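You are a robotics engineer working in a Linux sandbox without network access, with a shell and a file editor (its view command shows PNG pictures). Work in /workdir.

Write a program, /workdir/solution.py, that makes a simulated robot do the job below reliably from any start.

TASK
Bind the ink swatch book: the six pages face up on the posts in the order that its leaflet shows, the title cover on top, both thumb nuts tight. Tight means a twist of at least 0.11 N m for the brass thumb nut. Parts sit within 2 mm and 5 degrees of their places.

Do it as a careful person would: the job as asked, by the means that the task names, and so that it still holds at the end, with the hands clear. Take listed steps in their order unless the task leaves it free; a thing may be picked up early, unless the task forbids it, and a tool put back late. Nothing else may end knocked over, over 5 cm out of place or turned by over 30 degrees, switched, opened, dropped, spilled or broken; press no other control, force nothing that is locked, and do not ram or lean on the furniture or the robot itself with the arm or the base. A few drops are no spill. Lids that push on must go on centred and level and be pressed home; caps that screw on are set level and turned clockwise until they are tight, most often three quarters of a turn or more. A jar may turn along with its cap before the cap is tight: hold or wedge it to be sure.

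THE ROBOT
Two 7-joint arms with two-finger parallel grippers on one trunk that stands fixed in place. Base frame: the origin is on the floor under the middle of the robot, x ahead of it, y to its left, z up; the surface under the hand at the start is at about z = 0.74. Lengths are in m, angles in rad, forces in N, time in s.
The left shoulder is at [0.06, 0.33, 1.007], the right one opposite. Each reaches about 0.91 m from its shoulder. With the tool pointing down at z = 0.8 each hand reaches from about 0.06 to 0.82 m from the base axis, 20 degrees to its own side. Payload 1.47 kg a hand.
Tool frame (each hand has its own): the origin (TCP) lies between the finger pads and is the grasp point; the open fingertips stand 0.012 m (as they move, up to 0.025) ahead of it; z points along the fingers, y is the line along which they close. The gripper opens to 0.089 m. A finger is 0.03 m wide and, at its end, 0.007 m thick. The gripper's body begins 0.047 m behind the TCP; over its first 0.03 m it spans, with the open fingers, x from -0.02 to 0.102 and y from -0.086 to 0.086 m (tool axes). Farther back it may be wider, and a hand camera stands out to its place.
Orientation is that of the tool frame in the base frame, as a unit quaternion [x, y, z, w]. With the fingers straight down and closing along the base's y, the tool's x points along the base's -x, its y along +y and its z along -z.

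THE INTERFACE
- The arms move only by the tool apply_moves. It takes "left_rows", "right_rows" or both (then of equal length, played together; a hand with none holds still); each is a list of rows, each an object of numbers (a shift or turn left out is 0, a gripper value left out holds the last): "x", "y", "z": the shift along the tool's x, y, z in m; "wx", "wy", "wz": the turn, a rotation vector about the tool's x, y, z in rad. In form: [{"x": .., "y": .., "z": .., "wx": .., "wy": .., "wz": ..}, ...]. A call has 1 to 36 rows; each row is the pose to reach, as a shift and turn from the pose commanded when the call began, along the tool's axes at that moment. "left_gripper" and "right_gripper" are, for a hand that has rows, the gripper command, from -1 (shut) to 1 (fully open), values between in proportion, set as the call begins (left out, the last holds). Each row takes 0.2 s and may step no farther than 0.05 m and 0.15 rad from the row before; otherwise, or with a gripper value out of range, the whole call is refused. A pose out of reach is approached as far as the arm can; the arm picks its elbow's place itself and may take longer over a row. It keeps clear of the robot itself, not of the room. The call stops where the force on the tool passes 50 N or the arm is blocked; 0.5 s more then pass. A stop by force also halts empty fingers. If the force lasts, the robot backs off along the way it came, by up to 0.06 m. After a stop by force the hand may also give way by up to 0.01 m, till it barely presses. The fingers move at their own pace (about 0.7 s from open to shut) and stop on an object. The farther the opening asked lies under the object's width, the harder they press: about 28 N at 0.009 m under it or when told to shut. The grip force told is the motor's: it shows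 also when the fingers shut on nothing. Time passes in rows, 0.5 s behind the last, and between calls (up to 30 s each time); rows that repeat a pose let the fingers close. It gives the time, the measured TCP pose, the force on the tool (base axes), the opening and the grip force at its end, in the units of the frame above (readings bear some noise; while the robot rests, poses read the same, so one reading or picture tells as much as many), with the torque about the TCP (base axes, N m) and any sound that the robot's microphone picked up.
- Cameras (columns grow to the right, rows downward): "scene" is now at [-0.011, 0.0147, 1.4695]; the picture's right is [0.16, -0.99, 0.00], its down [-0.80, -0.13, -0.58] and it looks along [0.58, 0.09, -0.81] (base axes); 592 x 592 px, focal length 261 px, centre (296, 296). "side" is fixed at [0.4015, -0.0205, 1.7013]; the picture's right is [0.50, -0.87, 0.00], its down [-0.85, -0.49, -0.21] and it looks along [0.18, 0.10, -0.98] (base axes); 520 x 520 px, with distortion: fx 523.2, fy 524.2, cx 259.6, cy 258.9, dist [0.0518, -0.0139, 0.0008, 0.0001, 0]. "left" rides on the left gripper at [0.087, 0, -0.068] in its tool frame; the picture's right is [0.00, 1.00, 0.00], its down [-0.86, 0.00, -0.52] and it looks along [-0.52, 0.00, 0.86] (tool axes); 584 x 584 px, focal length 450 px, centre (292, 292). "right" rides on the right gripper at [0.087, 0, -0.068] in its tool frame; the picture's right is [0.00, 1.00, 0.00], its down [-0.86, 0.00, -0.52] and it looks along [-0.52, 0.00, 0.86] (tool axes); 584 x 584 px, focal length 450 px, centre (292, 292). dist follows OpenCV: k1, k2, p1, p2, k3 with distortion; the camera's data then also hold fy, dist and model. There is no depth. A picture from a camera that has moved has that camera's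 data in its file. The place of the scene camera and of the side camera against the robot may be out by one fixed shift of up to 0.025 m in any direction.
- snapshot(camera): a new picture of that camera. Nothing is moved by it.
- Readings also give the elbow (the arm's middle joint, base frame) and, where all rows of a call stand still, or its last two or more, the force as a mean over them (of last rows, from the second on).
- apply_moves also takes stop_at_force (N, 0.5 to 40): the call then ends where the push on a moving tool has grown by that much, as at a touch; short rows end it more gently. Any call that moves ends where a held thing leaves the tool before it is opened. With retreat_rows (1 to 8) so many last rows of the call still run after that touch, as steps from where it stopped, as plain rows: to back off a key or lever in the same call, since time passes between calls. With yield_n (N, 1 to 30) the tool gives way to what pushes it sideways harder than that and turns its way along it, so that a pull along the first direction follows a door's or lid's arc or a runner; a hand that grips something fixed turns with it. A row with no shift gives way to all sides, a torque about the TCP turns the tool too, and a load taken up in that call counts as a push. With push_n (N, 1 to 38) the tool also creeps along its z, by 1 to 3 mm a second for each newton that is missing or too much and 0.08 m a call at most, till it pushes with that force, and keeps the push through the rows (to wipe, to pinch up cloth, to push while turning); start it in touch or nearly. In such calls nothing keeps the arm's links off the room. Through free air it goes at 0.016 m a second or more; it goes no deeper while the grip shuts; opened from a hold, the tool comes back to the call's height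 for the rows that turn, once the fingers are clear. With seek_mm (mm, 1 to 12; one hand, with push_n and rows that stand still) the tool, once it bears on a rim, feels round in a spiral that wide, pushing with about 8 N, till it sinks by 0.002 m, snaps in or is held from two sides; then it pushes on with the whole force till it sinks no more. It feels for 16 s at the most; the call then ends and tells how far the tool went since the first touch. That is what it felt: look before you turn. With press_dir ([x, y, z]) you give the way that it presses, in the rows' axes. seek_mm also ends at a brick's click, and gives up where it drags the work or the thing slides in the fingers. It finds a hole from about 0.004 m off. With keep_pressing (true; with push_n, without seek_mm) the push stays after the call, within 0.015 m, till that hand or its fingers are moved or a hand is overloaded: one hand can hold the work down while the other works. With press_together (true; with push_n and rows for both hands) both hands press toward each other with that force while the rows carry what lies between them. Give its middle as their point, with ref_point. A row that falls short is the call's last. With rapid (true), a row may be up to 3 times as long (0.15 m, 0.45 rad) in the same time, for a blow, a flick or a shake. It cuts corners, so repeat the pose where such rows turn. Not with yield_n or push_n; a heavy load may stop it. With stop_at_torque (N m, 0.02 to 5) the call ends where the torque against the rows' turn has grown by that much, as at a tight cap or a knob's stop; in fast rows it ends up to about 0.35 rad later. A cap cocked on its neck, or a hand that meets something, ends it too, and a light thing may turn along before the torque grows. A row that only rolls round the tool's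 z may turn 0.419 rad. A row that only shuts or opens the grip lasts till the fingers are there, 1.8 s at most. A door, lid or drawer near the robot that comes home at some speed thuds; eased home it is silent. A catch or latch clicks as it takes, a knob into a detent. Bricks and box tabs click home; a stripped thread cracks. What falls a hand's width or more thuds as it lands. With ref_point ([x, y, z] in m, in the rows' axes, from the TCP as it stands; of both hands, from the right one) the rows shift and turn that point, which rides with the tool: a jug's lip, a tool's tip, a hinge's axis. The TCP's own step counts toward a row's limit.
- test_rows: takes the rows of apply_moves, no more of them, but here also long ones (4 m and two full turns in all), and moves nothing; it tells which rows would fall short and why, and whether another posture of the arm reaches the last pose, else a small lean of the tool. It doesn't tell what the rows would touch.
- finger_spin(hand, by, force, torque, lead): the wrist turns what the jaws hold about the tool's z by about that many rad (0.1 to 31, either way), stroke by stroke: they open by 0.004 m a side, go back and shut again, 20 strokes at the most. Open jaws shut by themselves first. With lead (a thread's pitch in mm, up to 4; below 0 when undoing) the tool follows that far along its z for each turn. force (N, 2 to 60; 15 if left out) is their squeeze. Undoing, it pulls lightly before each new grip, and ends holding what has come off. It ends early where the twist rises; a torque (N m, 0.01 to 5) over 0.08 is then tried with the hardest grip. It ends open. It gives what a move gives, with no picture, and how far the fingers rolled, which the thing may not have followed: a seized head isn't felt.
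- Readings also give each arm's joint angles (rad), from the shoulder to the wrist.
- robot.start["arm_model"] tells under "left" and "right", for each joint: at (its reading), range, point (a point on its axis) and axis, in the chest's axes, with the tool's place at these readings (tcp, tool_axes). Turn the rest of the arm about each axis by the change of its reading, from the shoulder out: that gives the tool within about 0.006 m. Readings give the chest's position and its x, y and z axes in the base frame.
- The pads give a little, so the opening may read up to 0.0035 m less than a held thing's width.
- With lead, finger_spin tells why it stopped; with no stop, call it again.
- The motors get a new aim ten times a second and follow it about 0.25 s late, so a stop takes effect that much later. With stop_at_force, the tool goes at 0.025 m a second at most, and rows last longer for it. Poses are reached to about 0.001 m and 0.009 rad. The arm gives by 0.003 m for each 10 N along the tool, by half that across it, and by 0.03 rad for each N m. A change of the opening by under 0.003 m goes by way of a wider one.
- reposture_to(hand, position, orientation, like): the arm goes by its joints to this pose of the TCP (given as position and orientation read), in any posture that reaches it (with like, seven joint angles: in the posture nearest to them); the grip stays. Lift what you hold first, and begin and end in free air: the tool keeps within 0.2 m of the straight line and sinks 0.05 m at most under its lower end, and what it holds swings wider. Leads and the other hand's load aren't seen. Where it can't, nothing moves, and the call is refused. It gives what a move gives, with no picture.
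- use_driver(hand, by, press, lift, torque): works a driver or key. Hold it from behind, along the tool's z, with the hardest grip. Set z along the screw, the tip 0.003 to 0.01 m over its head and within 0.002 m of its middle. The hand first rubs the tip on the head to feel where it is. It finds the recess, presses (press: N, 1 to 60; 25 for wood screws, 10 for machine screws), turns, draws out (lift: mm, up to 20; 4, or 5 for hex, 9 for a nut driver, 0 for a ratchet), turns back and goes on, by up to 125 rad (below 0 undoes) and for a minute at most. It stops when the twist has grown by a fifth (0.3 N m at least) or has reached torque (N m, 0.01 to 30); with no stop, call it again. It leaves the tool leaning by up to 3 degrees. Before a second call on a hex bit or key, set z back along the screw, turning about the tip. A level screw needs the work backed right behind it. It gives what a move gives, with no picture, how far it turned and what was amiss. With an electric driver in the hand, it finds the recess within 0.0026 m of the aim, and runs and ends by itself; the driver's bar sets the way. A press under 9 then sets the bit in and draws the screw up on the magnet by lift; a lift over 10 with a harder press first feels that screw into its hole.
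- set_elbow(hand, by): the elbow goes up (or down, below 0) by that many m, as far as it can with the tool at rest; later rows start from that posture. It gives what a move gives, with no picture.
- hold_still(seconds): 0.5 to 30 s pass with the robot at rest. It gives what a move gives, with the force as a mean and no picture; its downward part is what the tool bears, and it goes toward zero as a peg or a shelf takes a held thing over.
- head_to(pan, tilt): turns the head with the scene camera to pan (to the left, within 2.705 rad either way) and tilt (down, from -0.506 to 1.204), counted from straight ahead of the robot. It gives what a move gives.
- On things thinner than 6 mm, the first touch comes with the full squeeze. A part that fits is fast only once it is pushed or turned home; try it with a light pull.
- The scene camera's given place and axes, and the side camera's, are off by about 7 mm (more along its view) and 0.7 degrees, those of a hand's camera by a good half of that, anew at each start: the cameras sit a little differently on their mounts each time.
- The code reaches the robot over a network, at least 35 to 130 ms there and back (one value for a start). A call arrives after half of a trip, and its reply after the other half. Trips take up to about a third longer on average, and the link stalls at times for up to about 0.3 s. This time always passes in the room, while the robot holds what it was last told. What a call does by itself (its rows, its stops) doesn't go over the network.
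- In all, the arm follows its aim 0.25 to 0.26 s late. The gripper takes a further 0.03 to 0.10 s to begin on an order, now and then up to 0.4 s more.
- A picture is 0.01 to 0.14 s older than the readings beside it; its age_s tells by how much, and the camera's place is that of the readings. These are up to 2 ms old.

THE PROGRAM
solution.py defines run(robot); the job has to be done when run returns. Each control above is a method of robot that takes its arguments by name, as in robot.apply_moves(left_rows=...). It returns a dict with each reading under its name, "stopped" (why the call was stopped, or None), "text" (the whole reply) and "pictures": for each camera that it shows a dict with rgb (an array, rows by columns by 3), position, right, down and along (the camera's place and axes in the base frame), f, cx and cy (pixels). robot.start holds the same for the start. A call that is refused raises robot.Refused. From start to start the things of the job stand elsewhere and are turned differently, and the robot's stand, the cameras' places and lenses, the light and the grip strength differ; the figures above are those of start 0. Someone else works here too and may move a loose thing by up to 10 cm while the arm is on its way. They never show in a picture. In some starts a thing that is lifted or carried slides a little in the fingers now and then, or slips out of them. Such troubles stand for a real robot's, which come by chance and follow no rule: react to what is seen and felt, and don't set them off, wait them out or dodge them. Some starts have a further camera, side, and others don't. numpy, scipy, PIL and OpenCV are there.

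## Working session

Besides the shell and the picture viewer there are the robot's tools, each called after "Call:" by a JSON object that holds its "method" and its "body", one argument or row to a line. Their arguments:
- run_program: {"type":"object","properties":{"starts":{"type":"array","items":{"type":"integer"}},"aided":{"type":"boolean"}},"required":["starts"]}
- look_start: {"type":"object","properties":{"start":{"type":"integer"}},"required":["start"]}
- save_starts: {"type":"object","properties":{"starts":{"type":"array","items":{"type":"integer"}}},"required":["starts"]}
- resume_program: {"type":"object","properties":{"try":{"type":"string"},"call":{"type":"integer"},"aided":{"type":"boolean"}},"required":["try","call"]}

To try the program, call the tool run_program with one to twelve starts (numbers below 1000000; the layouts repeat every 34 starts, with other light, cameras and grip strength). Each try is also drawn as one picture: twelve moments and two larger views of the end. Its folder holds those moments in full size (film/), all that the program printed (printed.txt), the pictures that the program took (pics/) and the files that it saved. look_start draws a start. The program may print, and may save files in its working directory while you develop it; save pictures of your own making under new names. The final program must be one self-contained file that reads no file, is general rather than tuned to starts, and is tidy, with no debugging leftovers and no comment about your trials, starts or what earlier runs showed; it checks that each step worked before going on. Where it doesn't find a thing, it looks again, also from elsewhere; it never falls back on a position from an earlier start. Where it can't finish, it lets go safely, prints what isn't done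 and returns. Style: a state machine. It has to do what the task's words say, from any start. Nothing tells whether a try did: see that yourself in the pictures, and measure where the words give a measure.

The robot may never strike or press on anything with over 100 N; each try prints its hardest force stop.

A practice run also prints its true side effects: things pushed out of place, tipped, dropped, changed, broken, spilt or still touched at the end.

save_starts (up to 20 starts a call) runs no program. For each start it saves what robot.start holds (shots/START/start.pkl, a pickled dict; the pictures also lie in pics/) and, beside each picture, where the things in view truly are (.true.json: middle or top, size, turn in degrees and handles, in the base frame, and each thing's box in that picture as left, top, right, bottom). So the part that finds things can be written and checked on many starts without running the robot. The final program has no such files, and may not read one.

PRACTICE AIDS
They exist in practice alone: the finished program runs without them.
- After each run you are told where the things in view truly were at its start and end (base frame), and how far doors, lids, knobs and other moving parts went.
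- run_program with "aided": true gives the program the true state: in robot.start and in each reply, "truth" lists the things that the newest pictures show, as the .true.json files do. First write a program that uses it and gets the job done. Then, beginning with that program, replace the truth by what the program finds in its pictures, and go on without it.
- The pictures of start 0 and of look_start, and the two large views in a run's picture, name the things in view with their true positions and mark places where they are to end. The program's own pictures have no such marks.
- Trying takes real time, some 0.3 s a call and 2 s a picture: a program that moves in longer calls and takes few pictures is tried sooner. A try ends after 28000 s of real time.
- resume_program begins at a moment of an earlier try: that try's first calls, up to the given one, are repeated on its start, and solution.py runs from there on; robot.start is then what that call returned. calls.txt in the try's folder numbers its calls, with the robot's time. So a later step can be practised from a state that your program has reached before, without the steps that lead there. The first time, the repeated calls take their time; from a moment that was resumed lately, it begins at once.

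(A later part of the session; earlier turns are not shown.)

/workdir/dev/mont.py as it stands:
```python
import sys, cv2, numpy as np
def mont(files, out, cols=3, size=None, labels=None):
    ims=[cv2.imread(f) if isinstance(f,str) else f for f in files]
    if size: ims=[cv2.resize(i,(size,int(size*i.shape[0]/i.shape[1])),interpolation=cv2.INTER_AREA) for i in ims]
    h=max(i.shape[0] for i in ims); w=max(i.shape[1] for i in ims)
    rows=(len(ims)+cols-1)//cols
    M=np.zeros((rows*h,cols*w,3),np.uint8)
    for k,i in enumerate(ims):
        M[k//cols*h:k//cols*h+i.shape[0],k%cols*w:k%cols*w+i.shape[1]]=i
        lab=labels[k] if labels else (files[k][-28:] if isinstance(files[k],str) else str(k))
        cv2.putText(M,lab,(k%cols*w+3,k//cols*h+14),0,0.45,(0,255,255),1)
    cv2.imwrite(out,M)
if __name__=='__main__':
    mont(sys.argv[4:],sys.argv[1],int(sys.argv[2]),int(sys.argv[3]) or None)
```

Call:
{"method": "run_program", "body": {
  "starts": [37,41,44,48,49,55,57,60,62,63,64,65],
  "aided": true
}}

```text
start 37: the program ran to its end; ended at 87 s after 49 calls; force stops 0; side effects: none; picture: runs/010_start37/film.png
truly, at the start (base frame, m): black swatch page middle [0.59, -0.23, 0.761], turned 3.0 degrees; purple swatch page middle [0.59, 0.085, 0.761], turned -2.0 degrees; blue swatch page middle [0.59, -0.315, 0.761], turned 178.0 degrees; teal swatch page middle [0.59, 0.255, 0.761], turned 1.0 degrees; green swatch page middle [0.59, 0.17, 0.761], turned -178.0 degrees; red swatch page middle [0.59, -0.145, 0.761], turned -3.0 degrees; title cover middle [0.71, 0.05, 0.761], turned -93.0 degrees; brass thumb nut middle [0.501, 0.009, 0.748], turned -67.0 degrees; brass thumb nut middle [0.692, -0.265, 0.757], turned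 79.0 degrees; post cover middle [0.6, -0.03, 0.767], turned -90.0 degrees; grey project board middle [0.635, -0.03, 0.75], turned -90.0 degrees
truly, at the end (base frame, m): black swatch page middle [0.59, -0.23, 0.761], turned 3.0 degrees; purple swatch page middle [0.59, 0.085, 0.761], turned -2.0 degrees; blue swatch page middle [0.59, -0.315, 0.761], turned 178.0 degrees; teal swatch page middle [0.59, 0.255, 0.761], turned 1.0 degrees; green swatch page middle [0.59, 0.17, 0.761], turned -178.0 degrees; red swatch page middle [0.59, -0.145, 0.761], turned -3.0 degrees; title cover middle [0.71, 0.05, 0.761], turned -93.0 degrees; brass thumb nut middle [0.501, 0.009, 0.748], turned -67.0 degrees; brass thumb nut middle [0.692, -0.265, 0.757], turned 79.0 degrees
over left 8.2 [ 0.24 -0.27  0.02  2.09 -0.18  0.8   0.35]
over right 8.2 [ 0.25 -0.27  0.01  2.09 -0.19  0.8   0.36]
leaflet left 15.6 [ 0.59  0.   -0.02  1.51  0.03  1.05 -2.12]
cal left 18.3 [ 0.52  0.4  -0.21  1.78  0.1   0.97 -1.3 ]
cal left 19.9 [ 0.16  0.34 -0.1   1.92  0.66  0.96 -1.91]
cal left 23.3 [ 0.7   0.22 -0.38  2.12 -0.01  0.58  0.33]
cal left 26.5 [ 0.78  0.4  -0.6   1.85  0.28  0.97  1.63]
cal left 28.2 [ 1.01  0.68 -0.66  1.52 -0.05  1.26  2.01]
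nest left 29.8 [ 0.89  0.74 -0.47  1.37  0.35  1.11  1.95]
nut [0.501, 0.009, 0.748] left 37.0 [ 0.49  0.43  0.16  1.91 -0.09  0.81 -1.4 ]
nut [0.501, 0.009, 0.748] left 41.4 [ 0.76  0.42 -0.15  1.91  0.09  0.81  0.56]
nut [0.501, 0.009, 0.748] left 45.8 [ 0.85  0.59 -0.41  1.69  0.5   1.1   2.31]
cal right 54.5 [0.13 0.31 0.01 1.9  0.   0.94 1.71]
cal right 56.1 [ 0.46  0.48 -0.04  1.67 -0.45  1.23  2.19]
cal right 59.5 [ 0.02  0.17  0.18  2.17 -0.15  0.56  0.31]
cal right 62.7 [-0.11  0.35  0.39  1.86 -0.16  0.95 -1.23]
cal right 64.3 [-0.49  0.36  0.49  1.94  0.39  0.93 -1.84]
nest right 70.4 [ 0.56  0.57 -0.09  1.57  0.06  1.    2.02]
nut [0.692, -0.265, 0.757] right 72.6 [ 0.28  0.71 -0.24  1.43  0.18  1.03  2.09]
nut [0.692, -0.265, 0.757] right 77.0 [ 0.01  0.7   0.12  1.44 -0.09  1.01  0.15]
nut [0.692, -0.265, 0.757] right 81.4 [-0.26  0.76  0.5   1.42 -0.39  1.05 -1.76]

start 41: the program ran to its end; ended at 88 s after 49 calls; force stops 0; side effects: none; picture: runs/010_start41/film.png
truly, at the start (base frame, m): black swatch page middle [0.69, -0.18, 0.761], turned 3.0 degrees; purple swatch page middle [0.69, 0.135, 0.761], turned -2.0 degrees; blue swatch page middle [0.69, -0.265, 0.761], turned 178.0 degrees; teal swatch page middle [0.69, 0.305, 0.761], turned 1.0 degrees; green swatch page middle [0.69, 0.22, 0.761], turned -178.0 degrees; red swatch page middle [0.69, -0.095, 0.761], turned -3.0 degrees; title cover middle [0.81, 0.1, 0.761], turned -93.0 degrees; brass thumb nut middle [0.555, 0.084, 0.745], turned 69.0 degrees; brass thumb nut middle [0.602, -0.287, 0.748], turned -101.0 degrees; address label middle [0.675, 0.71, 0.815], turned -90.0 degrees
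truly, at the end (base frame, m): black swatch page middle [0.69, -0.18, 0.761], turned 3.0 degrees; purple swatch page middle [0.69, 0.135, 0.761], turned -2.0 degrees; blue swatch page middle [0.69, -0.265, 0.761], turned 178.0 degrees; teal swatch page middle [0.69, 0.305, 0.761], turned 1.0 degrees; green swatch page middle [0.69, 0.22, 0.761], turned -178.0 degrees; red swatch page middle [0.69, -0.095, 0.761], turned -3.0 degrees; title cover middle [0.81, 0.1, 0.761], turned -93.0 degrees; brass thumb nut middle [0.555, 0.084, 0.745], turned 69.0 degrees; brass thumb nut middle [0.602, -0.287, 0.748], turned -101.0 degrees
over left 7.0 [ 0.2  -0.27  0.05  2.1  -0.16  0.79  0.34]
over right 7.0 [ 0.26 -0.27 -0.    2.1  -0.2   0.8   0.37]
leaflet left 14.4 [ 0.34  0.26  0.08  1.18  0.11  1.14 -2.3 ]
cal left 17.3 [ 0.36  0.69 -0.21  1.32  0.15  1.15 -1.44]
cal left 18.9 [-0.02  0.65 -0.03  1.43  0.56  1.15 -1.87]
cal left 22.3 [ 0.63  0.52 -0.52  1.73  0.31  0.7  -0.  ]
cal left 25.5 [ 0.64  0.78 -0.75  1.35  0.54  1.22  1.42]
cal left 27.3 [ 0.82  1.03 -0.87  1.05  0.25  1.4   1.75]
nest left 30.4 [ 0.78  0.7  -0.4   1.5   0.2   0.75  1.94]
nut [0.555, 0.084, 0.745] left 37.9 [ 0.18  0.47  0.31  1.88 -0.19  0.82 -1.5 ]
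nut [0.555, 0.084, 0.745] left 42.4 [ 0.44  0.45  0.02  1.88 -0.    0.81  0.47]
nut [0.555, 0.084, 0.745] left 46.8 [ 0.71  0.46 -0.28  1.88  0.17  0.82  2.44]
cal right 55.7 [ 0.24  0.67 -0.07  1.34  0.04  1.13  1.74]
cal right 57.5 [ 0.67  0.61 -0.27  1.56 -0.46  1.    2.21]
cal right 60.7 [ 0.12  0.49  0.16  1.7  -0.22  0.71  0.4 ]
cal right 63.9 [-0.02  0.76  0.46  1.25 -0.33  1.19 -1.13]
cal right 65.7 [-0.45  0.76  0.68  1.45  0.04  1.02 -1.53]
nest right 72.0 [ 0.71  0.75 -0.25  1.38  0.05  0.8   2.08]
nut [0.602, -0.287, 0.748] right 74.8 [ 0.43  0.44 -0.38  1.93  0.22  0.81  2.02]
nut [0.602, -0.287, 0.748] right 79.2 [ 0.15  0.42 -0.07  1.91  0.04  0.81  0.06]
nut [0.602, -0.287, 0.748] right 83.7 [-0.13  0.44  0.24  1.91 -0.14  0.81 -1.91]

start 44: the program ran to its end; ended at 89 s after 49 calls; force stops 0; side effects: none; picture: runs/010_start44/film.png
truly, at the start (base frame, m): black swatch page middle [0.59, -0.13, 0.761], turned 3.0 degrees; purple swatch page middle [0.59, 0.185, 0.761], turned -2.0 degrees; blue swatch page middle [0.59, -0.215, 0.761], turned 178.0 degrees; teal swatch page middle [0.59, 0.355, 0.761], turned 1.0 degrees; green swatch page middle [0.59, 0.27, 0.761], turned -178.0 degrees; red swatch page middle [0.59, -0.045, 0.761], turned -3.0 degrees; title cover middle [0.71, 0.15, 0.761], turned -93.0 degrees; brass thumb nut middle [0.768, -0.03, 0.748], turned 100.0 degrees; brass thumb nut middle [0.516, 0.056, 0.757], turned -166.0 degrees; post cover middle [0.6, 0.07, 0.767], turned -90.0 degrees; grey project board middle [0.635, 0.07, 0.75], turned -90.0 degrees
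truly, at the end (base frame, m): black swatch page middle [0.59, -0.13, 0.761], turned 3.0 degrees; purple swatch page middle [0.59, 0.185, 0.761], turned -2.0 degrees; blue swatch page middle [0.59, -0.215, 0.761], turned 178.0 degrees; teal swatch page middle [0.59, 0.355, 0.761], turned 1.0 degrees; green swatch page middle [0.59, 0.27, 0.761], turned -178.0 degrees; red swatch page middle [0.59, -0.045, 0.761], turned -3.0 degrees; title cover middle [0.71, 0.15, 0.761], turned -93.0 degrees; brass thumb nut middle [0.768, -0.03, 0.748], turned 100.0 degrees; brass thumb nut middle [0.516, 0.056, 0.757], turned -166.0 degrees; post cover middle [0.6, 0.07, 0.767], turned -90.0 degrees
over left 8.1 [ 0.21 -0.27  0.05  2.1  -0.17  0.8   0.34]
over right 8.1 [ 0.24 -0.27  0.02  2.1  -0.18  0.79  0.35]
leaflet left 15.6 [ 0.61 -0.16 -0.21  1.68  0.1   1.06 -2.31]
cal left 18.4 [ 0.52  0.34 -0.39  1.9   0.16  0.94 -1.52]
cal left 20.1 [ 0.15  0.36 -0.31  1.88  0.67  1.1  -2.09]
cal left 23.5 [ 0.65  0.16 -0.53  2.21  0.09  0.53  0.06]
cal left 26.7 [ 0.78  0.4  -0.8   1.91  0.35  0.97  1.4 ]
cal left 29.6 [ 0.79  0.48 -0.52  1.76 -0.26  1.12  2.  ]
nest left 31.2 [ 0.67  0.54 -0.3   1.65  0.18  0.98  1.88]
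nut [0.516, 0.056, 0.757] left 38.6 [ 0.24  0.39  0.32  1.96 -0.16  0.82 -1.44]
nut [0.516, 0.056, 0.757] left 43.1 [ 0.5   0.37  0.05  1.96 -0.02  0.81  0.56]
nut [0.516, 0.056, 0.757] left 47.7 [ 0.59  0.52 -0.19  1.74  0.35  1.09  2.32]
cal right 56.7 [ 0.24  0.38  0.09  1.79 -0.05  0.97  1.92]
cal right 58.3 [ 0.57  0.66  0.01  1.38 -0.42  1.4   2.28]
cal right 61.8 [ 0.12  0.26  0.28  2.04 -0.29  0.62  0.6 ]
cal right 65.0 [-0.06  0.49  0.55  1.72 -0.29  1.01 -0.98]
cal right 66.8 [-0.57  0.46  0.8   1.94  0.22  0.79 -1.55]
nest right 73.0 [ 0.64  0.78 -0.04  1.23  0.02  1.13  2.18]
nut [0.768, -0.03, 0.748] right 75.1 [ 0.36  1.08 -0.06  0.87  0.27  1.01  2.31]
nut [0.768, -0.03, 0.748] right 83.6 [ 0.1   1.04  0.53  1.06 -0.52  0.89 -1.48]

start 48: the program ran to its end; ended at 87 s after 47 calls; force stops 0; side effects: none; picture: runs/010_start48/film.png
truly, at the start (base frame, m): black swatch page middle [0.54, -0.13, 0.761], turned 3.0 degrees; purple swatch page middle [0.54, 0.185, 0.761], turned -2.0 degrees; blue swatch page middle [0.54, -0.215, 0.761], turned 178.0 degrees; teal swatch page middle [0.54, 0.355, 0.761], turned 1.0 degrees; green swatch page middle [0.54, 0.27, 0.761], turned -178.0 degrees; red swatch page middle [0.54, -0.045, 0.761], turned -3.0 degrees; title cover middle [0.66, 0.15, 0.761], turned -93.0 degrees; brass thumb nut middle [0.722, 0.199, 0.745], turned -15.0 degrees; brass thumb nut middle [0.718, -0.022, 0.749], turned 115.0 degrees; post cover middle [0.55, 0.07, 0.767], turned -90.0 degrees; grey project board middle [0.585, 0.07, 0.75], turned -90.0 degrees
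truly, at the end (base frame, m): black swatch page middle [0.54, -0.13, 0.761], turned 3.0 degrees; purple swatch page middle [0.54, 0.185, 0.761], turned -2.0 degrees; blue swatch page middle [0.54, -0.215, 0.761], turned 178.0 degrees; teal swatch page middle [0.54, 0.355, 0.761], turned 1.0 degrees; green swatch page middle [0.54, 0.27, 0.761], turned -178.0 degrees; red swatch page middle [0.54, -0.045, 0.761], turned -3.0 degrees; title cover middle [0.66, 0.15, 0.761], turned -93.0 degrees; brass thumb nut middle [0.722, 0.199, 0.745], turned -15.0 degrees; brass thumb nut middle [0.718, -0.022, 0.749], turned 115.0 degrees; post cover middle [0.55, 0.07, 0.767], turned -90.0 degrees; grey project board middle [0.585, 0.07, 0.75], turned -90.0 degrees
over left 8.0 [ 0.29 -0.27 -0.02  2.1  -0.2   0.79  0.37]
over right 8.0 [ 0.29 -0.27 -0.03  2.1  -0.2   0.8   0.36]
leaflet left 15.5 [ 0.81 -0.32 -0.3   1.82 -0.02  1.06 -2.18]
cal left 18.3 [ 0.56  0.17 -0.4   2.1   0.09  0.88 -1.46]
cal left 19.9 [ 0.25  0.22 -0.41  2.09  0.67  1.05 -2.12]
cal left 23.4 [ 0.51 -0.01 -0.38  2.4  -0.08  0.49  0.2 ]
cal left 26.6 [ 0.58  0.17 -0.53  2.12  0.1   0.88  1.56]
cal left 28.2 [ 0.84  0.32 -0.5   1.96 -0.34  1.09  2.11]
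nest left 29.8 [ 0.74  0.39 -0.3   1.87  0.15  0.9   1.93]
nut [0.722, 0.199, 0.745] left 37.2 [ 0.02  0.9   0.29  1.15 -0.25  1.13 -1.78]
nut [0.722, 0.199, 0.745] left 45.5 [ 0.47  0.92 -0.45  1.17  0.39  1.13  2.1 ]
cal right 54.2 [ 0.17  0.23  0.18  2.01 -0.05  0.9   1.96]
cal right 56.0 [ 0.5   0.52  0.15  1.61 -0.47  1.36  2.39]
cal right 59.4 [ 0.09  0.12  0.33  2.23 -0.27  0.57  0.62]
cal right 62.6 [-0.04  0.34  0.52  1.92 -0.2   0.95 -0.99]
cal right 64.2 [-0.46  0.24  0.66  2.14  0.48  0.78 -1.73]
nest right 70.6 [ 0.64  0.62  0.04  1.5  -0.02  1.02  2.25]
nut [0.718, -0.022, 0.749] right 73.0 [ 0.63  0.94 -0.19  1.11 -0.08  0.97  2.66]
nut [0.718, -0.022, 0.749] right 81.3 [ 0.    0.9   0.62  1.36 -0.62  0.79 -1.33]

start 49: the program ran to its end; ended at 87 s after 48 calls; force stops 0; side effects: none; picture: runs/010_start49/film.png
truly, at the start (base frame, m): black swatch page middle [0.54, -0.23, 0.761], turned 3.0 degrees; purple swatch page middle [0.54, 0.085, 0.761], turned -2.0 degrees; blue swatch page middle [0.54, -0.315, 0.761], turned 178.0 degrees; teal swatch page middle [0.54, 0.255, 0.761], turned 1.0 degrees; green swatch page middle [0.54, 0.17, 0.761], turned -178.0 degrees; red swatch page middle [0.54, -0.145, 0.761], turned -3.0 degrees; title cover middle [0.66, 0.05, 0.761], turned -93.0 degrees; brass thumb nut middle [0.72, -0.082, 0.747], turned 38.0 degrees; brass thumb nut middle [0.625, -0.347, 0.757], turned 103.0 degrees; post cover middle [0.55, -0.03, 0.767], turned -90.0 degrees; grey project board middle [0.585, -0.03, 0.75], turned -90.0 degrees; swatch book leaflet middle [0.868, -0.002, 0.873], turned -90.0 degrees
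truly, at the end (base frame, m): black swatch page middle [0.54, -0.23, 0.761], turned 3.0 degrees; purple swatch page middle [0.54, 0.085, 0.761], turned -2.0 degrees; blue swatch page middle [0.54, -0.315, 0.761], turned 178.0 degrees; teal swatch page middle [0.54, 0.255, 0.761], turned 1.0 degrees; green swatch page middle [0.54, 0.17, 0.761], turned -178.0 degrees; red swatch page middle [0.54, -0.145, 0.761], turned -3.0 degrees; title cover middle [0.66, 0.05, 0.761], turned -93.0 degrees; brass thumb nut middle [0.72, -0.082, 0.747], turned 38.0 degrees; brass thumb nut middle [0.625, -0.347, 0.757], turned 103.0 degrees; address label middle [0.525, 0.66, 0.815], turned -90.0 degrees; post cover middle [0.55, -0.03, 0.767], turned -90.0 degrees
over left 8.0 [ 0.22 -0.27  0.03  2.1  -0.17  0.79  0.34]
over right 8.0 [ 0.25 -0.27  0.01  2.09 -0.18  0.8   0.35]
leaflet left 15.5 [ 0.68 -0.13 -0.04  1.65 -0.01  1.04 -2.05]
cal left 18.3 [ 0.57  0.24 -0.21  2.    0.07  0.91 -1.24]
cal left 19.9 [ 0.27  0.2  -0.19  2.12  0.69  0.92 -1.95]
cal left 23.4 [ 0.6   0.07 -0.25  2.3  -0.16  0.54  0.47]
cal left 26.6 [ 0.59  0.2  -0.34  2.06  0.09  0.89  1.78]
cal left 28.4 [ 0.9   0.47 -0.4   1.74 -0.27  1.23  2.21]
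nest left 30.0 [ 0.78  0.55 -0.21  1.61  0.14  1.    2.1 ]
cal right 37.9 [ 0.07  0.16  0.09  2.11 -0.02  0.88  1.74]
cal right 39.5 [ 0.36  0.34  0.11  1.87 -0.51  1.21  2.29]
cal right 42.9 [ 0.05  0.02  0.17  2.37 -0.13  0.51  0.33]
cal right 46.1 [-0.01  0.19  0.28  2.07 -0.06  0.89 -1.27]
cal right 47.8 [-0.3   0.19  0.26  2.12  0.56  0.94 -1.97]
nest right 54.1 [ 0.57  0.44 -0.05  1.78  0.02  0.93  2.08]
nut [0.72, -0.082, 0.747] right 56.3 [ 0.43  1.02 -0.15  0.9   0.14  1.22  2.4 ]
nut [0.72, -0.082, 0.747] right 64.6 [-0.1   0.82  0.58  1.49 -0.54  0.73 -1.45]
nut [0.625, -0.347, 0.757] right 72.8 [ 0.12  0.47 -0.17  1.81  0.1   0.87  2.  ]
nut [0.625, -0.347, 0.757] right 77.2 [-0.16  0.48  0.14  1.81 -0.09  0.86  0.02]
nut [0.625, -0.347, 0.757] right 81.6 [-0.46  0.52  0.5   1.81 -0.31  0.89 -1.91]

start 55: the program ran to its end; ended at 90 s after 50 calls; force stops 0; side effects: none; picture: runs/010_start55/film.png
truly, at the start (base frame, m): black swatch page middle [0.59, -0.13, 0.761], turned 3.0 degrees; purple swatch page middle [0.59, 0.185, 0.761], turned -2.0 degrees; blue swatch page middle [0.59, -0.215, 0.761], turned 178.0 degrees; teal swatch page middle [0.59, 0.355, 0.761], turned 1.0 degrees; green swatch page middle [0.59, 0.27, 0.761], turned -178.0 degrees; red swatch page middle [0.59, -0.045, 0.761], turned -3.0 degrees; title cover middle [0.71, 0.15, 0.761], turned -93.0 degrees; brass thumb nut middle [0.683, -0.248, 0.757], turned -120.0 degrees; brass thumb nut middle [0.499, 0.111, 0.75], turned 90.0 degrees; post cover middle [0.6, 0.07, 0.767], turned -90.0 degrees; grey project board middle [0.635, 0.07, 0.75], turned -90.0 degrees
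truly, at the end (base frame, m): black swatch page middle [0.59, -0.13, 0.761], turned 3.0 degrees; purple swatch page middle [0.59, 0.185, 0.761], turned -2.0 degrees; blue swatch page middle [0.59, -0.215, 0.761], turned 178.0 degrees; teal swatch page middle [0.59, 0.355, 0.761], turned 1.0 degrees; green swatch page middle [0.59, 0.27, 0.761], turned -178.0 degrees; red swatch page middle [0.59, -0.045, 0.761], turned -3.0 degrees; title cover middle [0.71, 0.15, 0.761], turned -93.0 degrees; brass thumb nut middle [0.683, -0.248, 0.757], turned -120.0 degrees; brass thumb nut middle [0.499, 0.111, 0.75], turned 90.0 degrees; post cover middle [0.6, 0.07, 0.767], turned -90.0 degrees
over left 7.8 [ 0.28 -0.27 -0.01  2.1  -0.2   0.8   0.37]
over right 7.8 [ 0.28 -0.27 -0.02  2.1  -0.2   0.8   0.36]
leaflet left 15.3 [ 0.68 -0.16 -0.27  1.67  0.1   1.06 -2.31]
cal left 18.1 [ 0.49  0.33 -0.36  1.9   0.14  0.93 -1.5 ]
cal left 19.9 [ 0.18  0.36 -0.34  1.88  0.68  1.11 -2.09]
cal left 23.4 [ 0.69  0.17 -0.57  2.21  0.1   0.53  0.05]
cal left 26.6 [ 0.77  0.4  -0.79  1.91  0.35  0.97  1.39]
cal left 29.5 [ 0.73  0.48 -0.45  1.76 -0.29  1.13  2.03]
nest left 31.1 [ 0.62  0.52 -0.24  1.66  0.15  0.98  1.9 ]
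nut [0.499, 0.111, 0.75] left 38.4 [ 0.16  0.27  0.31  2.15 -0.12  0.74 -1.53]
nut [0.499, 0.111, 0.75] left 42.8 [ 0.35  0.27  0.11  2.13 -0.04  0.74  0.5 ]
nut [0.499, 0.111, 0.75] left 47.3 [ 0.54  0.26 -0.08  2.15  0.03  0.73  2.53]
cal right 56.0 [ 0.25  0.38  0.08  1.8  -0.03  0.96  1.91]
cal right 57.6 [ 0.58  0.66 -0.01  1.37 -0.4   1.4   2.27]
cal right 61.2 [ 0.13  0.26  0.27  2.05 -0.28  0.62  0.59]
cal right 64.4 [-0.07  0.5   0.57  1.71 -0.31  1.02 -0.97]
cal right 66.2 [-0.57  0.46  0.8   1.94  0.22  0.8  -1.55]
nest right 72.4 [ 0.64  0.78 -0.04  1.23  0.03  1.14  2.17]
nut [0.683, -0.248, 0.757] right 75.3 [ 0.3   0.68 -0.22  1.48  0.16  1.    2.13]
nut [0.683, -0.248, 0.757] right 79.7 [ 0.    0.68  0.17  1.47 -0.13  1.    0.2 ]
nut [0.683, -0.248, 0.757] right 84.2 [-0.27  0.75  0.55  1.46 -0.42  1.04 -1.72]

start 57: the program ran to its end; ended at 93 s after 52 calls; force stops 0; side effects: none; picture: runs/010_start57/film.png
truly, at the start (base frame, m): black swatch page middle [0.64, -0.13, 0.761], turned 3.0 degrees; purple swatch page middle [0.64, 0.185, 0.761], turned -2.0 degrees; blue swatch page middle [0.64, -0.215, 0.761], turned 178.0 degrees; teal swatch page middle [0.64, 0.355, 0.761], turned 1.0 degrees; green swatch page middle [0.64, 0.27, 0.761], turned -178.0 degrees; red swatch page middle [0.64, -0.045, 0.761], turned -3.0 degrees; title cover middle [0.76, 0.15, 0.761], turned -93.0 degrees; brass thumb nut middle [0.537, -0.196, 0.745], turned 147.0 degrees; brass thumb nut middle [0.515, -0.073, 0.745], turned -74.0 degrees; post cover middle [0.65, 0.07, 0.767], turned -90.0 degrees; grey project board middle [0.685, 0.07, 0.75], turned -90.0 degrees
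truly, at the end (base frame, m): black swatch page middle [0.64, -0.13, 0.761], turned 3.0 degrees; purple swatch page middle [0.64, 0.185, 0.761], turned -2.0 degrees; blue swatch page middle [0.64, -0.215, 0.761], turned 178.0 degrees; teal swatch page middle [0.64, 0.355, 0.761], turned 1.0 degrees; green swatch page middle [0.64, 0.27, 0.761], turned -178.0 degrees; red swatch page middle [0.64, -0.045, 0.761], turned -3.0 degrees; title cover middle [0.76, 0.15, 0.761], turned -93.0 degrees; brass thumb nut middle [0.537, -0.196, 0.745], turned 147.0 degrees; brass thumb nut middle [0.515, -0.073, 0.745], turned -74.0 degrees
over left 7.8 [ 0.27 -0.27 -0.01  2.09 -0.19  0.8   0.36]
over right 7.8 [ 0.28 -0.27 -0.02  2.1  -0.19  0.8   0.36]
leaflet left 15.4 [ 0.53  0.   -0.19  1.5   0.18  1.08 -2.39]
cal left 18.3 [ 0.44  0.49 -0.35  1.66  0.2   1.02 -1.54]
cal left 19.9 [ 0.06  0.51 -0.22  1.65  0.65  1.15 -2.03]
cal left 23.4 [ 0.68  0.34 -0.6   2.    0.29  0.61 -0.09]
cal left 28.0 [ 0.4   0.48 -0.4   1.69  0.21  1.02  1.5 ]
cal left 29.8 [ 0.72  0.65 -0.52  1.51 -0.18  1.18  1.92]
nest left 32.5 [ 0.6   0.7  -0.29  1.39  0.21  1.08  1.85]
cal right 41.6 [ 0.28  0.53  0.02  1.56 -0.01  1.05  1.86]
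cal right 43.3 [ 0.6   0.85 -0.11  1.07 -0.34  1.48  2.16]
cal right 46.8 [ 0.14  0.4   0.23  1.85 -0.29  0.68  0.55]
cal right 50.0 [-0.03  0.66  0.55  1.46 -0.37  1.12 -0.98]
cal right 53.0 [-0.17  0.52  0.36  1.7   0.39  0.92 -1.66]
nest right 59.2 [ 0.98  0.74 -0.45  1.46  0.19  0.78  2.11]
nut [0.537, -0.196, 0.745] right 62.0 [ 0.89  0.36 -0.64  2.11  0.3   0.77  2.15]
nut [0.537, -0.196, 0.745] right 66.5 [ 0.61  0.3  -0.34  2.13  0.16  0.73  0.16]
nut [0.537, -0.196, 0.745] right 71.0 [ 0.41  0.3  -0.14  2.12  0.06  0.73 -1.86]
nut [0.515, -0.073, 0.745] right 79.3 [ 1.05  0.43 -0.57  2.    0.32  0.79  2.39]
nut [0.515, -0.073, 0.745] right 83.8 [ 0.79  0.38 -0.29  2.01  0.15  0.77  0.41]
nut [0.515, -0.073, 0.745] right 88.3 [ 0.54  0.36 -0.02  2.01  0.01  0.77 -1.59]

start 60: the program ran to its end; ended at 88 s after 48 calls; force stops 0; side effects: none; picture: runs/010_start60/film.png
truly, at the start (base frame, m): black swatch page middle [0.54, -0.23, 0.761], turned 3.0 degrees; purple swatch page middle [0.54, 0.085, 0.761], turned -2.0 degrees; blue swatch page middle [0.54, -0.315, 0.761], turned 178.0 degrees; teal swatch page middle [0.54, 0.255, 0.761], turned 1.0 degrees; green swatch page middle [0.54, 0.17, 0.761], turned -178.0 degrees; red swatch page middle [0.54, -0.145, 0.761], turned -3.0 degrees; title cover middle [0.66, 0.05, 0.761], turned -93.0 degrees; brass thumb nut middle [0.665, -0.22, 0.757], turned -95.0 degrees; brass thumb nut middle [0.438, -0.376, 0.745], turned -84.0 degrees; post cover middle [0.55, -0.03, 0.767], turned -90.0 degrees; grey project board middle [0.585, -0.03, 0.75], turned -90.0 degrees
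truly, at the end (base frame, m): black swatch page middle [0.54, -0.23, 0.761], turned 3.0 degrees; purple swatch page middle [0.54, 0.085, 0.761], turned -2.0 degrees; blue swatch page middle [0.54, -0.315, 0.761], turned 178.0 degrees; teal swatch page middle [0.54, 0.255, 0.761], turned 1.0 degrees; green swatch page middle [0.54, 0.17, 0.761], turned -178.0 degrees; red swatch page middle [0.54, -0.145, 0.761], turned -3.0 degrees; title cover middle [0.66, 0.05, 0.761], turned -93.0 degrees; brass thumb nut middle [0.665, -0.22, 0.757], turned -95.0 degrees; brass thumb nut middle [0.438, -0.376, 0.745], turned -84.0 degrees; address label middle [0.525, 0.66, 0.815], turned -90.0 degrees; post cover middle [0.55, -0.03, 0.767], turned -90.0 degrees
over left 8.4 [ 0.26 -0.27  0.01  2.09 -0.18  0.8   0.36]
over right 8.4 [ 0.27 -0.27 -0.    2.09 -0.19  0.8   0.36]
leaflet left 15.9 [ 0.71 -0.14 -0.07  1.67 -0.02  1.03 -2.04]
cal left 18.8 [ 0.53  0.24 -0.17  1.99  0.05  0.92 -1.24]
cal left 20.4 [ 0.24  0.18 -0.16  2.13  0.68  0.9  -1.94]
cal left 23.9 [ 0.56  0.07 -0.21  2.3  -0.14  0.53  0.46]
cal left 27.1 [ 0.66  0.21 -0.4   2.06  0.1   0.9   1.77]
cal left 29.0 [ 0.89  0.46 -0.4   1.74 -0.26  1.23  2.2 ]
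nest left 30.7 [ 0.78  0.55 -0.21  1.62  0.14  0.99  2.1 ]
cal right 38.8 [ 0.08  0.16  0.07  2.11 -0.02  0.88  1.74]
cal right 40.4 [ 0.38  0.34  0.09  1.87 -0.51  1.21  2.29]
cal right 43.9 [ 0.06  0.02  0.16  2.36 -0.12  0.51  0.31]
cal right 47.2 [ 0.    0.19  0.26  2.07 -0.06  0.88 -1.27]
cal right 48.8 [-0.28  0.18  0.24  2.13  0.56  0.94 -1.97]
nest right 55.1 [ 0.58  0.43 -0.06  1.79  0.03  0.92  2.07]
nut [0.665, -0.22, 0.757] right 57.4 [ 0.35  0.64 -0.22  1.56  0.16  0.97  2.18]
nut [0.665, -0.22, 0.757] right 61.4 [ 0.45  0.4  -0.23  2.1  -0.65  0.3   1.2 ]
nut [0.665, -0.22, 0.757] right 66.5 [-0.17  0.67  0.45  1.56 -0.33  0.99 -1.72]
nut [0.438, -0.376, 0.745] right 74.8 [-0.13 -0.04  0.    2.56 -0.    0.62  1.97]
nut [0.438, -0.376, 0.745] right 79.2 [ 0.01 -0.03 -0.13  2.55  0.    0.62 -0.13]
nut [0.438, -0.376, 0.745] right 83.7 [ 0.15 -0.05 -0.27  2.56 -0.03  0.63 -2.19]

start 62: the program ran to its end; ended at 89 s after 48 calls; force stops 0; side effects: none; picture: runs/010_start62/film.png
truly, at the start (base frame, m): black swatch page middle [0.54, -0.23, 0.761], turned 3.0 degrees; purple swatch page middle [0.54, 0.085, 0.761], turned -2.0 degrees; blue swatch page middle [0.54, -0.315, 0.761], turned 178.0 degrees; teal swatch page middle [0.54, 0.255, 0.761], turned 1.0 degrees; green swatch page middle [0.54, 0.17, 0.761], turned -178.0 degrees; red swatch page middle [0.54, -0.145, 0.761], turned -3.0 degrees; title cover middle [0.66, 0.05, 0.761], turned -93.0 degrees; brass thumb nut middle [0.685, -0.075, 0.757], turned -109.0 degrees; brass thumb nut middle [0.435, -0.115, 0.745], turned 144.0 degrees; post cover middle [0.55, -0.03, 0.767], turned -90.0 degrees; grey project board middle [0.585, -0.03, 0.75], turned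 -90.0 degrees
truly, at the end (base frame, m): black swatch page middle [0.54, -0.23, 0.761], turned 3.0 degrees; purple swatch page middle [0.54, 0.085, 0.761], turned -2.0 degrees; blue swatch page middle [0.54, -0.315, 0.761], turned 178.0 degrees; teal swatch page middle [0.54, 0.255, 0.761], turned 1.0 degrees; green swatch page middle [0.54, 0.17, 0.761], turned -178.0 degrees; red swatch page middle [0.54, -0.145, 0.761], turned -3.0 degrees; title cover middle [0.66, 0.05, 0.761], turned -93.0 degrees; brass thumb nut middle [0.685, -0.075, 0.757], turned -109.0 degrees; brass thumb nut middle [0.435, -0.115, 0.745], turned 144.0 degrees; address label middle [0.525, 0.66, 0.815], turned -90.0 degrees; post cover middle [0.55, -0.03, 0.767], turned -90.0 degrees
over left 8.0 [ 0.22 -0.27  0.04  2.1  -0.17  0.79  0.34]
over right 8.0 [ 0.26 -0.27 -0.    2.1  -0.19  0.79  0.36]
leaflet left 15.7 [ 0.68 -0.13 -0.04  1.65 -0.02  1.05 -2.04]
cal left 18.6 [ 0.58  0.26 -0.22  1.98  0.07  0.91 -1.25]
cal left 20.3 [ 0.28  0.18 -0.2   2.13  0.69  0.91 -1.94]
cal left 23.8 [ 0.6   0.07 -0.25  2.3  -0.14  0.52  0.45]
cal left 27.1 [ 0.6   0.21 -0.34  2.05  0.09  0.9   1.78]
cal left 29.0 [ 0.9   0.46 -0.41  1.74 -0.26  1.22  2.2 ]
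nest left 30.9 [ 0.79  0.55 -0.22  1.62  0.14  0.99  2.09]
cal right 39.0 [ 0.08  0.16  0.07  2.1  -0.01  0.88  1.72]
cal right 41.0 [ 0.38  0.35  0.09  1.86 -0.5   1.22  2.28]
cal right 44.5 [ 0.07  0.01  0.15  2.37 -0.13  0.51  0.32]
cal right 47.8 [ 0.02  0.2   0.25  2.06 -0.05  0.89 -1.27]
cal right 49.5 [-0.27  0.18  0.23  2.13  0.56  0.94 -1.98]
nest right 55.9 [ 0.58  0.43 -0.07  1.79  0.04  0.92  2.07]
nut [0.685, -0.075, 0.757] right 57.8 [ 0.49  0.87 -0.17  1.14  0.14  1.14  2.41]
nut [0.685, -0.075, 0.757] right 61.9 [ 0.62  0.59 -0.16  1.77 -0.58  0.52  1.32]
nut [0.685, -0.075, 0.757] right 67.2 [ 0.1   0.92  0.49  1.14 -0.42  1.18 -1.5 ]
nut [0.435, -0.115, 0.745] right 75.3 [ 0.45  0.11  0.06  2.37 -0.01  0.67  2.63]
nut [0.435, -0.115, 0.745] right 79.8 [ 0.4   0.11  0.12  2.37 -0.02  0.66  0.54]
nut [0.435, -0.115, 0.745] right 84.4 [ 0.35  0.12  0.17  2.37 -0.03  0.66 -1.55]

start 63: the program ran to its end; ended at 92 s after 50 calls; force stops 0; side effects: none; picture: runs/010_start63/film.png
truly, at the start (base frame, m): black swatch page middle [0.69, -0.13, 0.761], turned 3.0 degrees; purple swatch page middle [0.69, 0.185, 0.761], turned -2.0 degrees; blue swatch page middle [0.69, -0.215, 0.761], turned 178.0 degrees; teal swatch page middle [0.69, 0.355, 0.761], turned 1.0 degrees; green swatch page middle [0.69, 0.27, 0.761], turned -178.0 degrees; red swatch page middle [0.69, -0.045, 0.761], turned -3.0 degrees; title cover middle [0.81, 0.15, 0.761], turned -93.0 degrees; brass thumb nut middle [0.78, -0.165, 0.757], turned -40.0 degrees; brass thumb nut middle [0.618, -0.227, 0.757], turned -90.0 degrees; post cover middle [0.7, 0.07, 0.767], turned -90.0 degrees; grey project board middle [0.735, 0.07, 0.75], turned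 -90.0 degrees
truly, at the end (base frame, m): black swatch page middle [0.69, -0.13, 0.761], turned 3.0 degrees; purple swatch page middle [0.69, 0.185, 0.761], turned -2.0 degrees; blue swatch page middle [0.69, -0.215, 0.761], turned 178.0 degrees; teal swatch page middle [0.69, 0.355, 0.761], turned 1.0 degrees; green swatch page middle [0.69, 0.27, 0.761], turned -178.0 degrees; red swatch page middle [0.69, -0.045, 0.761], turned -3.0 degrees; title cover middle [0.81, 0.15, 0.761], turned -93.0 degrees; brass thumb nut middle [0.78, -0.165, 0.757], turned -40.0 degrees; brass thumb nut middle [0.618, -0.227, 0.757], turned -90.0 degrees
over left 8.1 [ 0.25 -0.27  0.01  2.1  -0.18  0.8   0.35]
over right 8.1 [ 0.26 -0.27  0.    2.1  -0.18  0.79  0.35]
leaflet left 15.7 [ 0.36  0.19 -0.07  1.27  0.21  1.13 -2.43]
cal left 18.7 [ 0.33  0.65 -0.27  1.39  0.19  1.12 -1.54]
cal left 20.4 [-0.05  0.67 -0.1   1.38  0.58  1.22 -1.94]
cal left 23.9 [ 0.59  0.5  -0.56  1.77  0.36  0.7  -0.12]
cal left 28.5 [ 0.3   0.65 -0.34  1.41  0.22  1.12  1.5 ]
cal left 30.2 [ 0.61  0.83 -0.49  1.21 -0.13  1.29  1.85]
nest left 31.9 [ 0.5   0.9  -0.26  1.03  0.22  1.23  1.84]
cal right 39.9 [ 0.28  0.73 -0.02  1.24  0.02  1.18  1.84]
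cal right 41.8 [ 0.71  0.68 -0.23  1.43 -0.47  1.09  2.26]
cal right 45.1 [ 0.17  0.55  0.2   1.63 -0.27  0.74  0.5 ]
cal right 48.4 [ 0.06  0.86  0.49  1.1  -0.38  1.27 -1.05]
cal right 50.2 [-0.41  0.8   0.74  1.45 -0.02  0.97 -1.42]
nest right 56.7 [ 0.74  0.86 -0.22  1.19  0.04  0.88  2.15]
nut [0.78, -0.165, 0.757] right 59.2 [ 0.51  0.95 -0.36  1.12  0.12  0.93  2.34]
nut [0.78, -0.165, 0.757] right 63.8 [ 0.18  0.83  0.1   1.29 -0.19  0.77  0.35]
nut [0.78, -0.165, 0.757] right 68.3 [-0.15  0.91  0.54  1.27 -0.44  0.83 -1.68]
nut [0.618, -0.227, 0.757] right 76.7 [ 0.36  0.48 -0.21  1.8   0.13  0.87  2.19]
nut [0.618, -0.227, 0.757] right 81.2 [ 0.09  0.47  0.11  1.8  -0.08  0.87  0.23]
nut [0.618, -0.227, 0.757] right 85.8 [-0.23  0.53  0.48  1.79 -0.3   0.9  -1.72]

start 64: the program ran to its end; ended at 93 s after 48 calls; force stops 0; side effects: none; picture: runs/010_start64/film.png
truly, at the start (base frame, m): black swatch page middle [0.59, -0.13, 0.761], turned 3.0 degrees; purple swatch page middle [0.59, 0.185, 0.761], turned -2.0 degrees; blue swatch page middle [0.59, -0.215, 0.761], turned 178.0 degrees; teal swatch page middle [0.59, 0.355, 0.761], turned 1.0 degrees; green swatch page middle [0.59, 0.27, 0.761], turned -178.0 degrees; red swatch page middle [0.59, -0.045, 0.761], turned -3.0 degrees; title cover middle [0.71, 0.15, 0.761], turned -93.0 degrees; brass thumb nut middle [0.741, 0.02, 0.757], turned 168.0 degrees; brass thumb nut middle [0.772, 0.139, 0.745], turned -35.0 degrees; post cover middle [0.6, 0.07, 0.767], turned -90.0 degrees; grey project board middle [0.635, 0.07, 0.75], turned -90.0 degrees
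truly, at the end (base frame, m): black swatch page middle [0.59, -0.13, 0.761], turned 3.0 degrees; purple swatch page middle [0.59, 0.185, 0.761], turned -2.0 degrees; blue swatch page middle [0.59, -0.215, 0.761], turned 178.0 degrees; teal swatch page middle [0.59, 0.355, 0.761], turned 1.0 degrees; green swatch page middle [0.59, 0.27, 0.761], turned -178.0 degrees; red swatch page middle [0.59, -0.045, 0.761], turned -3.0 degrees; title cover middle [0.71, 0.15, 0.761], turned -93.0 degrees; brass thumb nut middle [0.741, 0.02, 0.757], turned 168.0 degrees; brass thumb nut middle [0.772, 0.139, 0.745], turned -35.0 degrees; post cover middle [0.6, 0.07, 0.767], turned -90.0 degrees
over left 8.3 [ 0.23 -0.27  0.03  2.1  -0.18  0.79  0.35]
over right 8.3 [ 0.29 -0.27 -0.03  2.1  -0.2   0.79  0.37]
leaflet left 15.8 [ 0.63 -0.16 -0.22  1.67  0.1   1.06 -2.31]
cal left 18.7 [ 0.51  0.33 -0.38  1.9   0.16  0.94 -1.52]
cal left 20.3 [ 0.15  0.36 -0.31  1.88  0.67  1.1  -2.09]
cal left 23.8 [ 0.71  0.17 -0.6   2.21  0.12  0.53  0.04]
cal left 27.0 [ 0.78  0.4  -0.8   1.91  0.35  0.97  1.39]
cal left 29.8 [ 0.83  0.51 -0.57  1.75 -0.22  1.12  1.98]
nest left 31.6 [ 0.71  0.54 -0.35  1.65  0.21  0.98  1.86]
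nut [0.741, 0.02, 0.757] left 38.8 [ 0.19  0.89  0.35  1.24 -0.32  0.8  -1.52]
nut [0.741, 0.02, 0.757] left 47.4 [ 0.54  0.94 -0.29  1.11  0.49  0.95  2.22]
nut [0.772, 0.139, 0.745] left 55.8 [-0.    0.88  0.35  1.3  -0.27  0.75 -1.72]
nut [0.772, 0.139, 0.745] left 64.5 [ 0.64  1.   -0.52  1.13  0.29  0.92  2.31]
cal right 73.3 [ 0.22  0.38  0.11  1.8  -0.04  0.96  1.92]
cal right 75.0 [ 0.56  0.66  0.02  1.38 -0.43  1.4   2.28]
cal right 78.4 [ 0.11  0.26  0.29  2.05 -0.3   0.62  0.61]
cal right 81.7 [-0.06  0.5   0.56  1.7  -0.3   1.03 -0.98]
cal right 83.3 [-0.56  0.45  0.79  1.95  0.23  0.78 -1.56]
nest right 89.6 [ 0.65  0.78 -0.04  1.23  0.04  1.14  2.17]

start 65: the program ran to its end; ended at 86 s after 48 calls; force stops 0; side effects: none; picture: runs/010_start65/film.png
truly, at the start (base frame, m): black swatch page middle [0.54, -0.13, 0.761], turned 3.0 degrees; purple swatch page middle [0.54, 0.185, 0.761], turned -2.0 degrees; blue swatch page middle [0.54, -0.215, 0.761], turned 178.0 degrees; teal swatch page middle [0.54, 0.355, 0.761], turned 1.0 degrees; green swatch page middle [0.54, 0.27, 0.761], turned -178.0 degrees; red swatch page middle [0.54, -0.045, 0.761], turned -3.0 degrees; title cover middle [0.66, 0.15, 0.761], turned -93.0 degrees; brass thumb nut middle [0.454, -0.018, 0.75], turned -90.0 degrees; brass thumb nut middle [0.685, -0.088, 0.757], turned -144.0 degrees; post cover middle [0.55, 0.07, 0.767], turned -90.0 degrees; grey project board middle [0.585, 0.07, 0.75], turned -90.0 degrees
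truly, at the end (base frame, m): black swatch page middle [0.54, -0.13, 0.761], turned 3.0 degrees; purple swatch page middle [0.54, 0.185, 0.761], turned -2.0 degrees; blue swatch page middle [0.54, -0.215, 0.761], turned 178.0 degrees; teal swatch page middle [0.54, 0.355, 0.761], turned 1.0 degrees; green swatch page middle [0.54, 0.27, 0.761], turned -178.0 degrees; red swatch page middle [0.54, -0.045, 0.761], turned -3.0 degrees; title cover middle [0.66, 0.15, 0.761], turned -93.0 degrees; brass thumb nut middle [0.454, -0.018, 0.75], turned -90.0 degrees; brass thumb nut middle [0.685, -0.088, 0.757], turned -144.0 degrees; post cover middle [0.55, 0.07, 0.767], turned -90.0 degrees; grey project board middle [0.585, 0.07, 0.75], turned -90.0 degrees
over left 8.0 [ 0.2  -0.27  0.05  2.1  -0.17  0.79  0.34]
over right 8.0 [ 0.29 -0.27 -0.02  2.1  -0.2   0.8   0.36]
leaflet left 15.4 [ 0.77 -0.32 -0.28  1.82 -0.01  1.05 -2.2 ]
cal left 18.3 [ 0.53  0.17 -0.37  2.1   0.07  0.89 -1.44]
cal left 19.9 [ 0.23  0.22 -0.39  2.09  0.67  1.04 -2.13]
cal left 23.3 [ 0.48 -0.01 -0.34  2.39 -0.07  0.5   0.19]
cal left 26.5 [ 0.58  0.16 -0.52  2.13  0.11  0.88  1.56]
cal left 28.1 [ 0.84  0.32 -0.5   1.96 -0.35  1.09  2.12]
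nest left 29.7 [ 0.73  0.39 -0.3   1.87  0.15  0.9   1.93]
cal right 37.6 [ 0.2   0.24  0.16  2.01 -0.05  0.9   1.95]
cal right 39.3 [ 0.52  0.51  0.12  1.61 -0.46  1.35  2.38]
cal right 42.7 [ 0.13  0.12  0.3   2.23 -0.26  0.57  0.62]
cal right 45.9 [-0.05  0.34  0.54  1.92 -0.22  0.95 -0.98]
cal right 47.5 [-0.48  0.24  0.68  2.14  0.48  0.78 -1.73]
nest right 53.7 [ 0.66  0.62  0.01  1.49 -0.01  1.04  2.24]
nut [0.454, -0.018, 0.75] right 55.7 [ 0.55  0.41 -0.01  1.92  0.29  0.96  2.45]
nut [0.454, -0.018, 0.75] right 60.1 [ 0.47  0.3   0.21  2.09 -0.1   0.76  0.74]
nut [0.454, -0.018, 0.75] right 64.5 [ 0.23  0.33  0.46  2.09 -0.2   0.77 -1.28]
nut [0.685, -0.088, 0.757] right 72.5 [ 0.54  0.85 -0.28  1.2   0.23  1.12  2.34]
nut [0.685, -0.088, 0.757] right 76.5 [ 0.69  0.58 -0.26  1.81 -0.48  0.49  1.24]
nut [0.685, -0.088, 0.757] right 81.5 [ 0.11  0.88  0.42  1.19 -0.36  1.14 -1.55]
```

```bash
cd /workdir; for d in runs/010*; do stat -c '%n %y' $d/solution.py $d/printed.txt; done
```

```text
runs/010_start37/solution.py 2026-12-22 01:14:15.246858624 +0000
runs/010_start37/printed.txt 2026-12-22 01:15:55.810102326 +0000
runs/010_start41/solution.py 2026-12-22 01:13:50.995267960 +0000
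runs/010_start41/printed.txt 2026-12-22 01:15:35.834101596 +0000
runs/010_start44/solution.py 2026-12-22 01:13:48.095979032 +0000
runs/010_start44/printed.txt 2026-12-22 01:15:29.510101365 +0000
runs/010_start48/solution.py 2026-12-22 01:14:13.921739113 +0000
runs/010_start48/printed.txt 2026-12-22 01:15:50.454102130 +0000
runs/010_start49/solution.py 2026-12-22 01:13:47.220259065 +0000
runs/010_start49/printed.txt 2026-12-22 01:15:30.606101405 +0000
runs/010_start55/solution.py 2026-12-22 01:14:42.614473503 +0000
runs/010_start55/printed.txt 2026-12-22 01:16:22.702103309 +0000
runs/010_start57/solution.py 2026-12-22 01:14:44.865768429 +0000
runs/010_start57/printed.txt 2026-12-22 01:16:30.526103595 +0000
runs/010_start60/solution.py 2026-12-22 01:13:46.748288023 +0000
runs/010_start60/printed.txt 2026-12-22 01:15:35.110101570 +0000
runs/010_start62/solution.py 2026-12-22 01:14:40.791886881 +0000
runs/010_start62/printed.txt 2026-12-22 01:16:24.378103370 +0000
runs/010_start63/solution.py 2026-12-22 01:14:13.708579256 +0000
runs/010_start63/printed.txt 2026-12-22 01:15:55.234102305 +0000
runs/010_start64/solution.py 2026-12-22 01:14:10.610800370 +0000
runs/010_start64/printed.txt 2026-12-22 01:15:59.914102476 +0000
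runs/010_start65/solution.py 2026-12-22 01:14:44.541109178 +0000
runs/010_start65/printed.txt 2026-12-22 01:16:23.602103342 +0000
```

```bash
cd /workdir
cat > dev/data.py <<'E'
import pickle,glob,sys
sys.path.insert(0,'/workdir/dev')
from mont import mont
SETS=sorted(glob.glob('/workdir/runs/009_*')+glob.glob('/workdir/runs/010_*'))
def load(d): return pickle.load(open(d+'/recs.pkl','rb'))
E
python3 - <<'E'
import sys; sys.path.insert(0,'dev')
from data import *
import cv2
ims=[];labs=[];L=[];LL=[]
for d in SETS:
    recs=load(d)
    for i,r in enumerate(recs):
        if r['tag'].startswith('nut'):
            ims.append(cv2.resize(r['pic']['rgb'][242:352,237:347,::-1],None,fx=1.5,fy=1.5,interpolation=cv2.INTER_CUBIC)); labs.append(d[-2:]+' '+str(i))
        if r['tag']=='leaflet': L.append(r['pic']['rgb'][...,::-1].copy()); LL.append(d[-2:])
mont(ims,'dev/m1.png',11,None,labs); mont(L,'dev/m2.png',5,350,LL)
E
```

```text
(no output)
```

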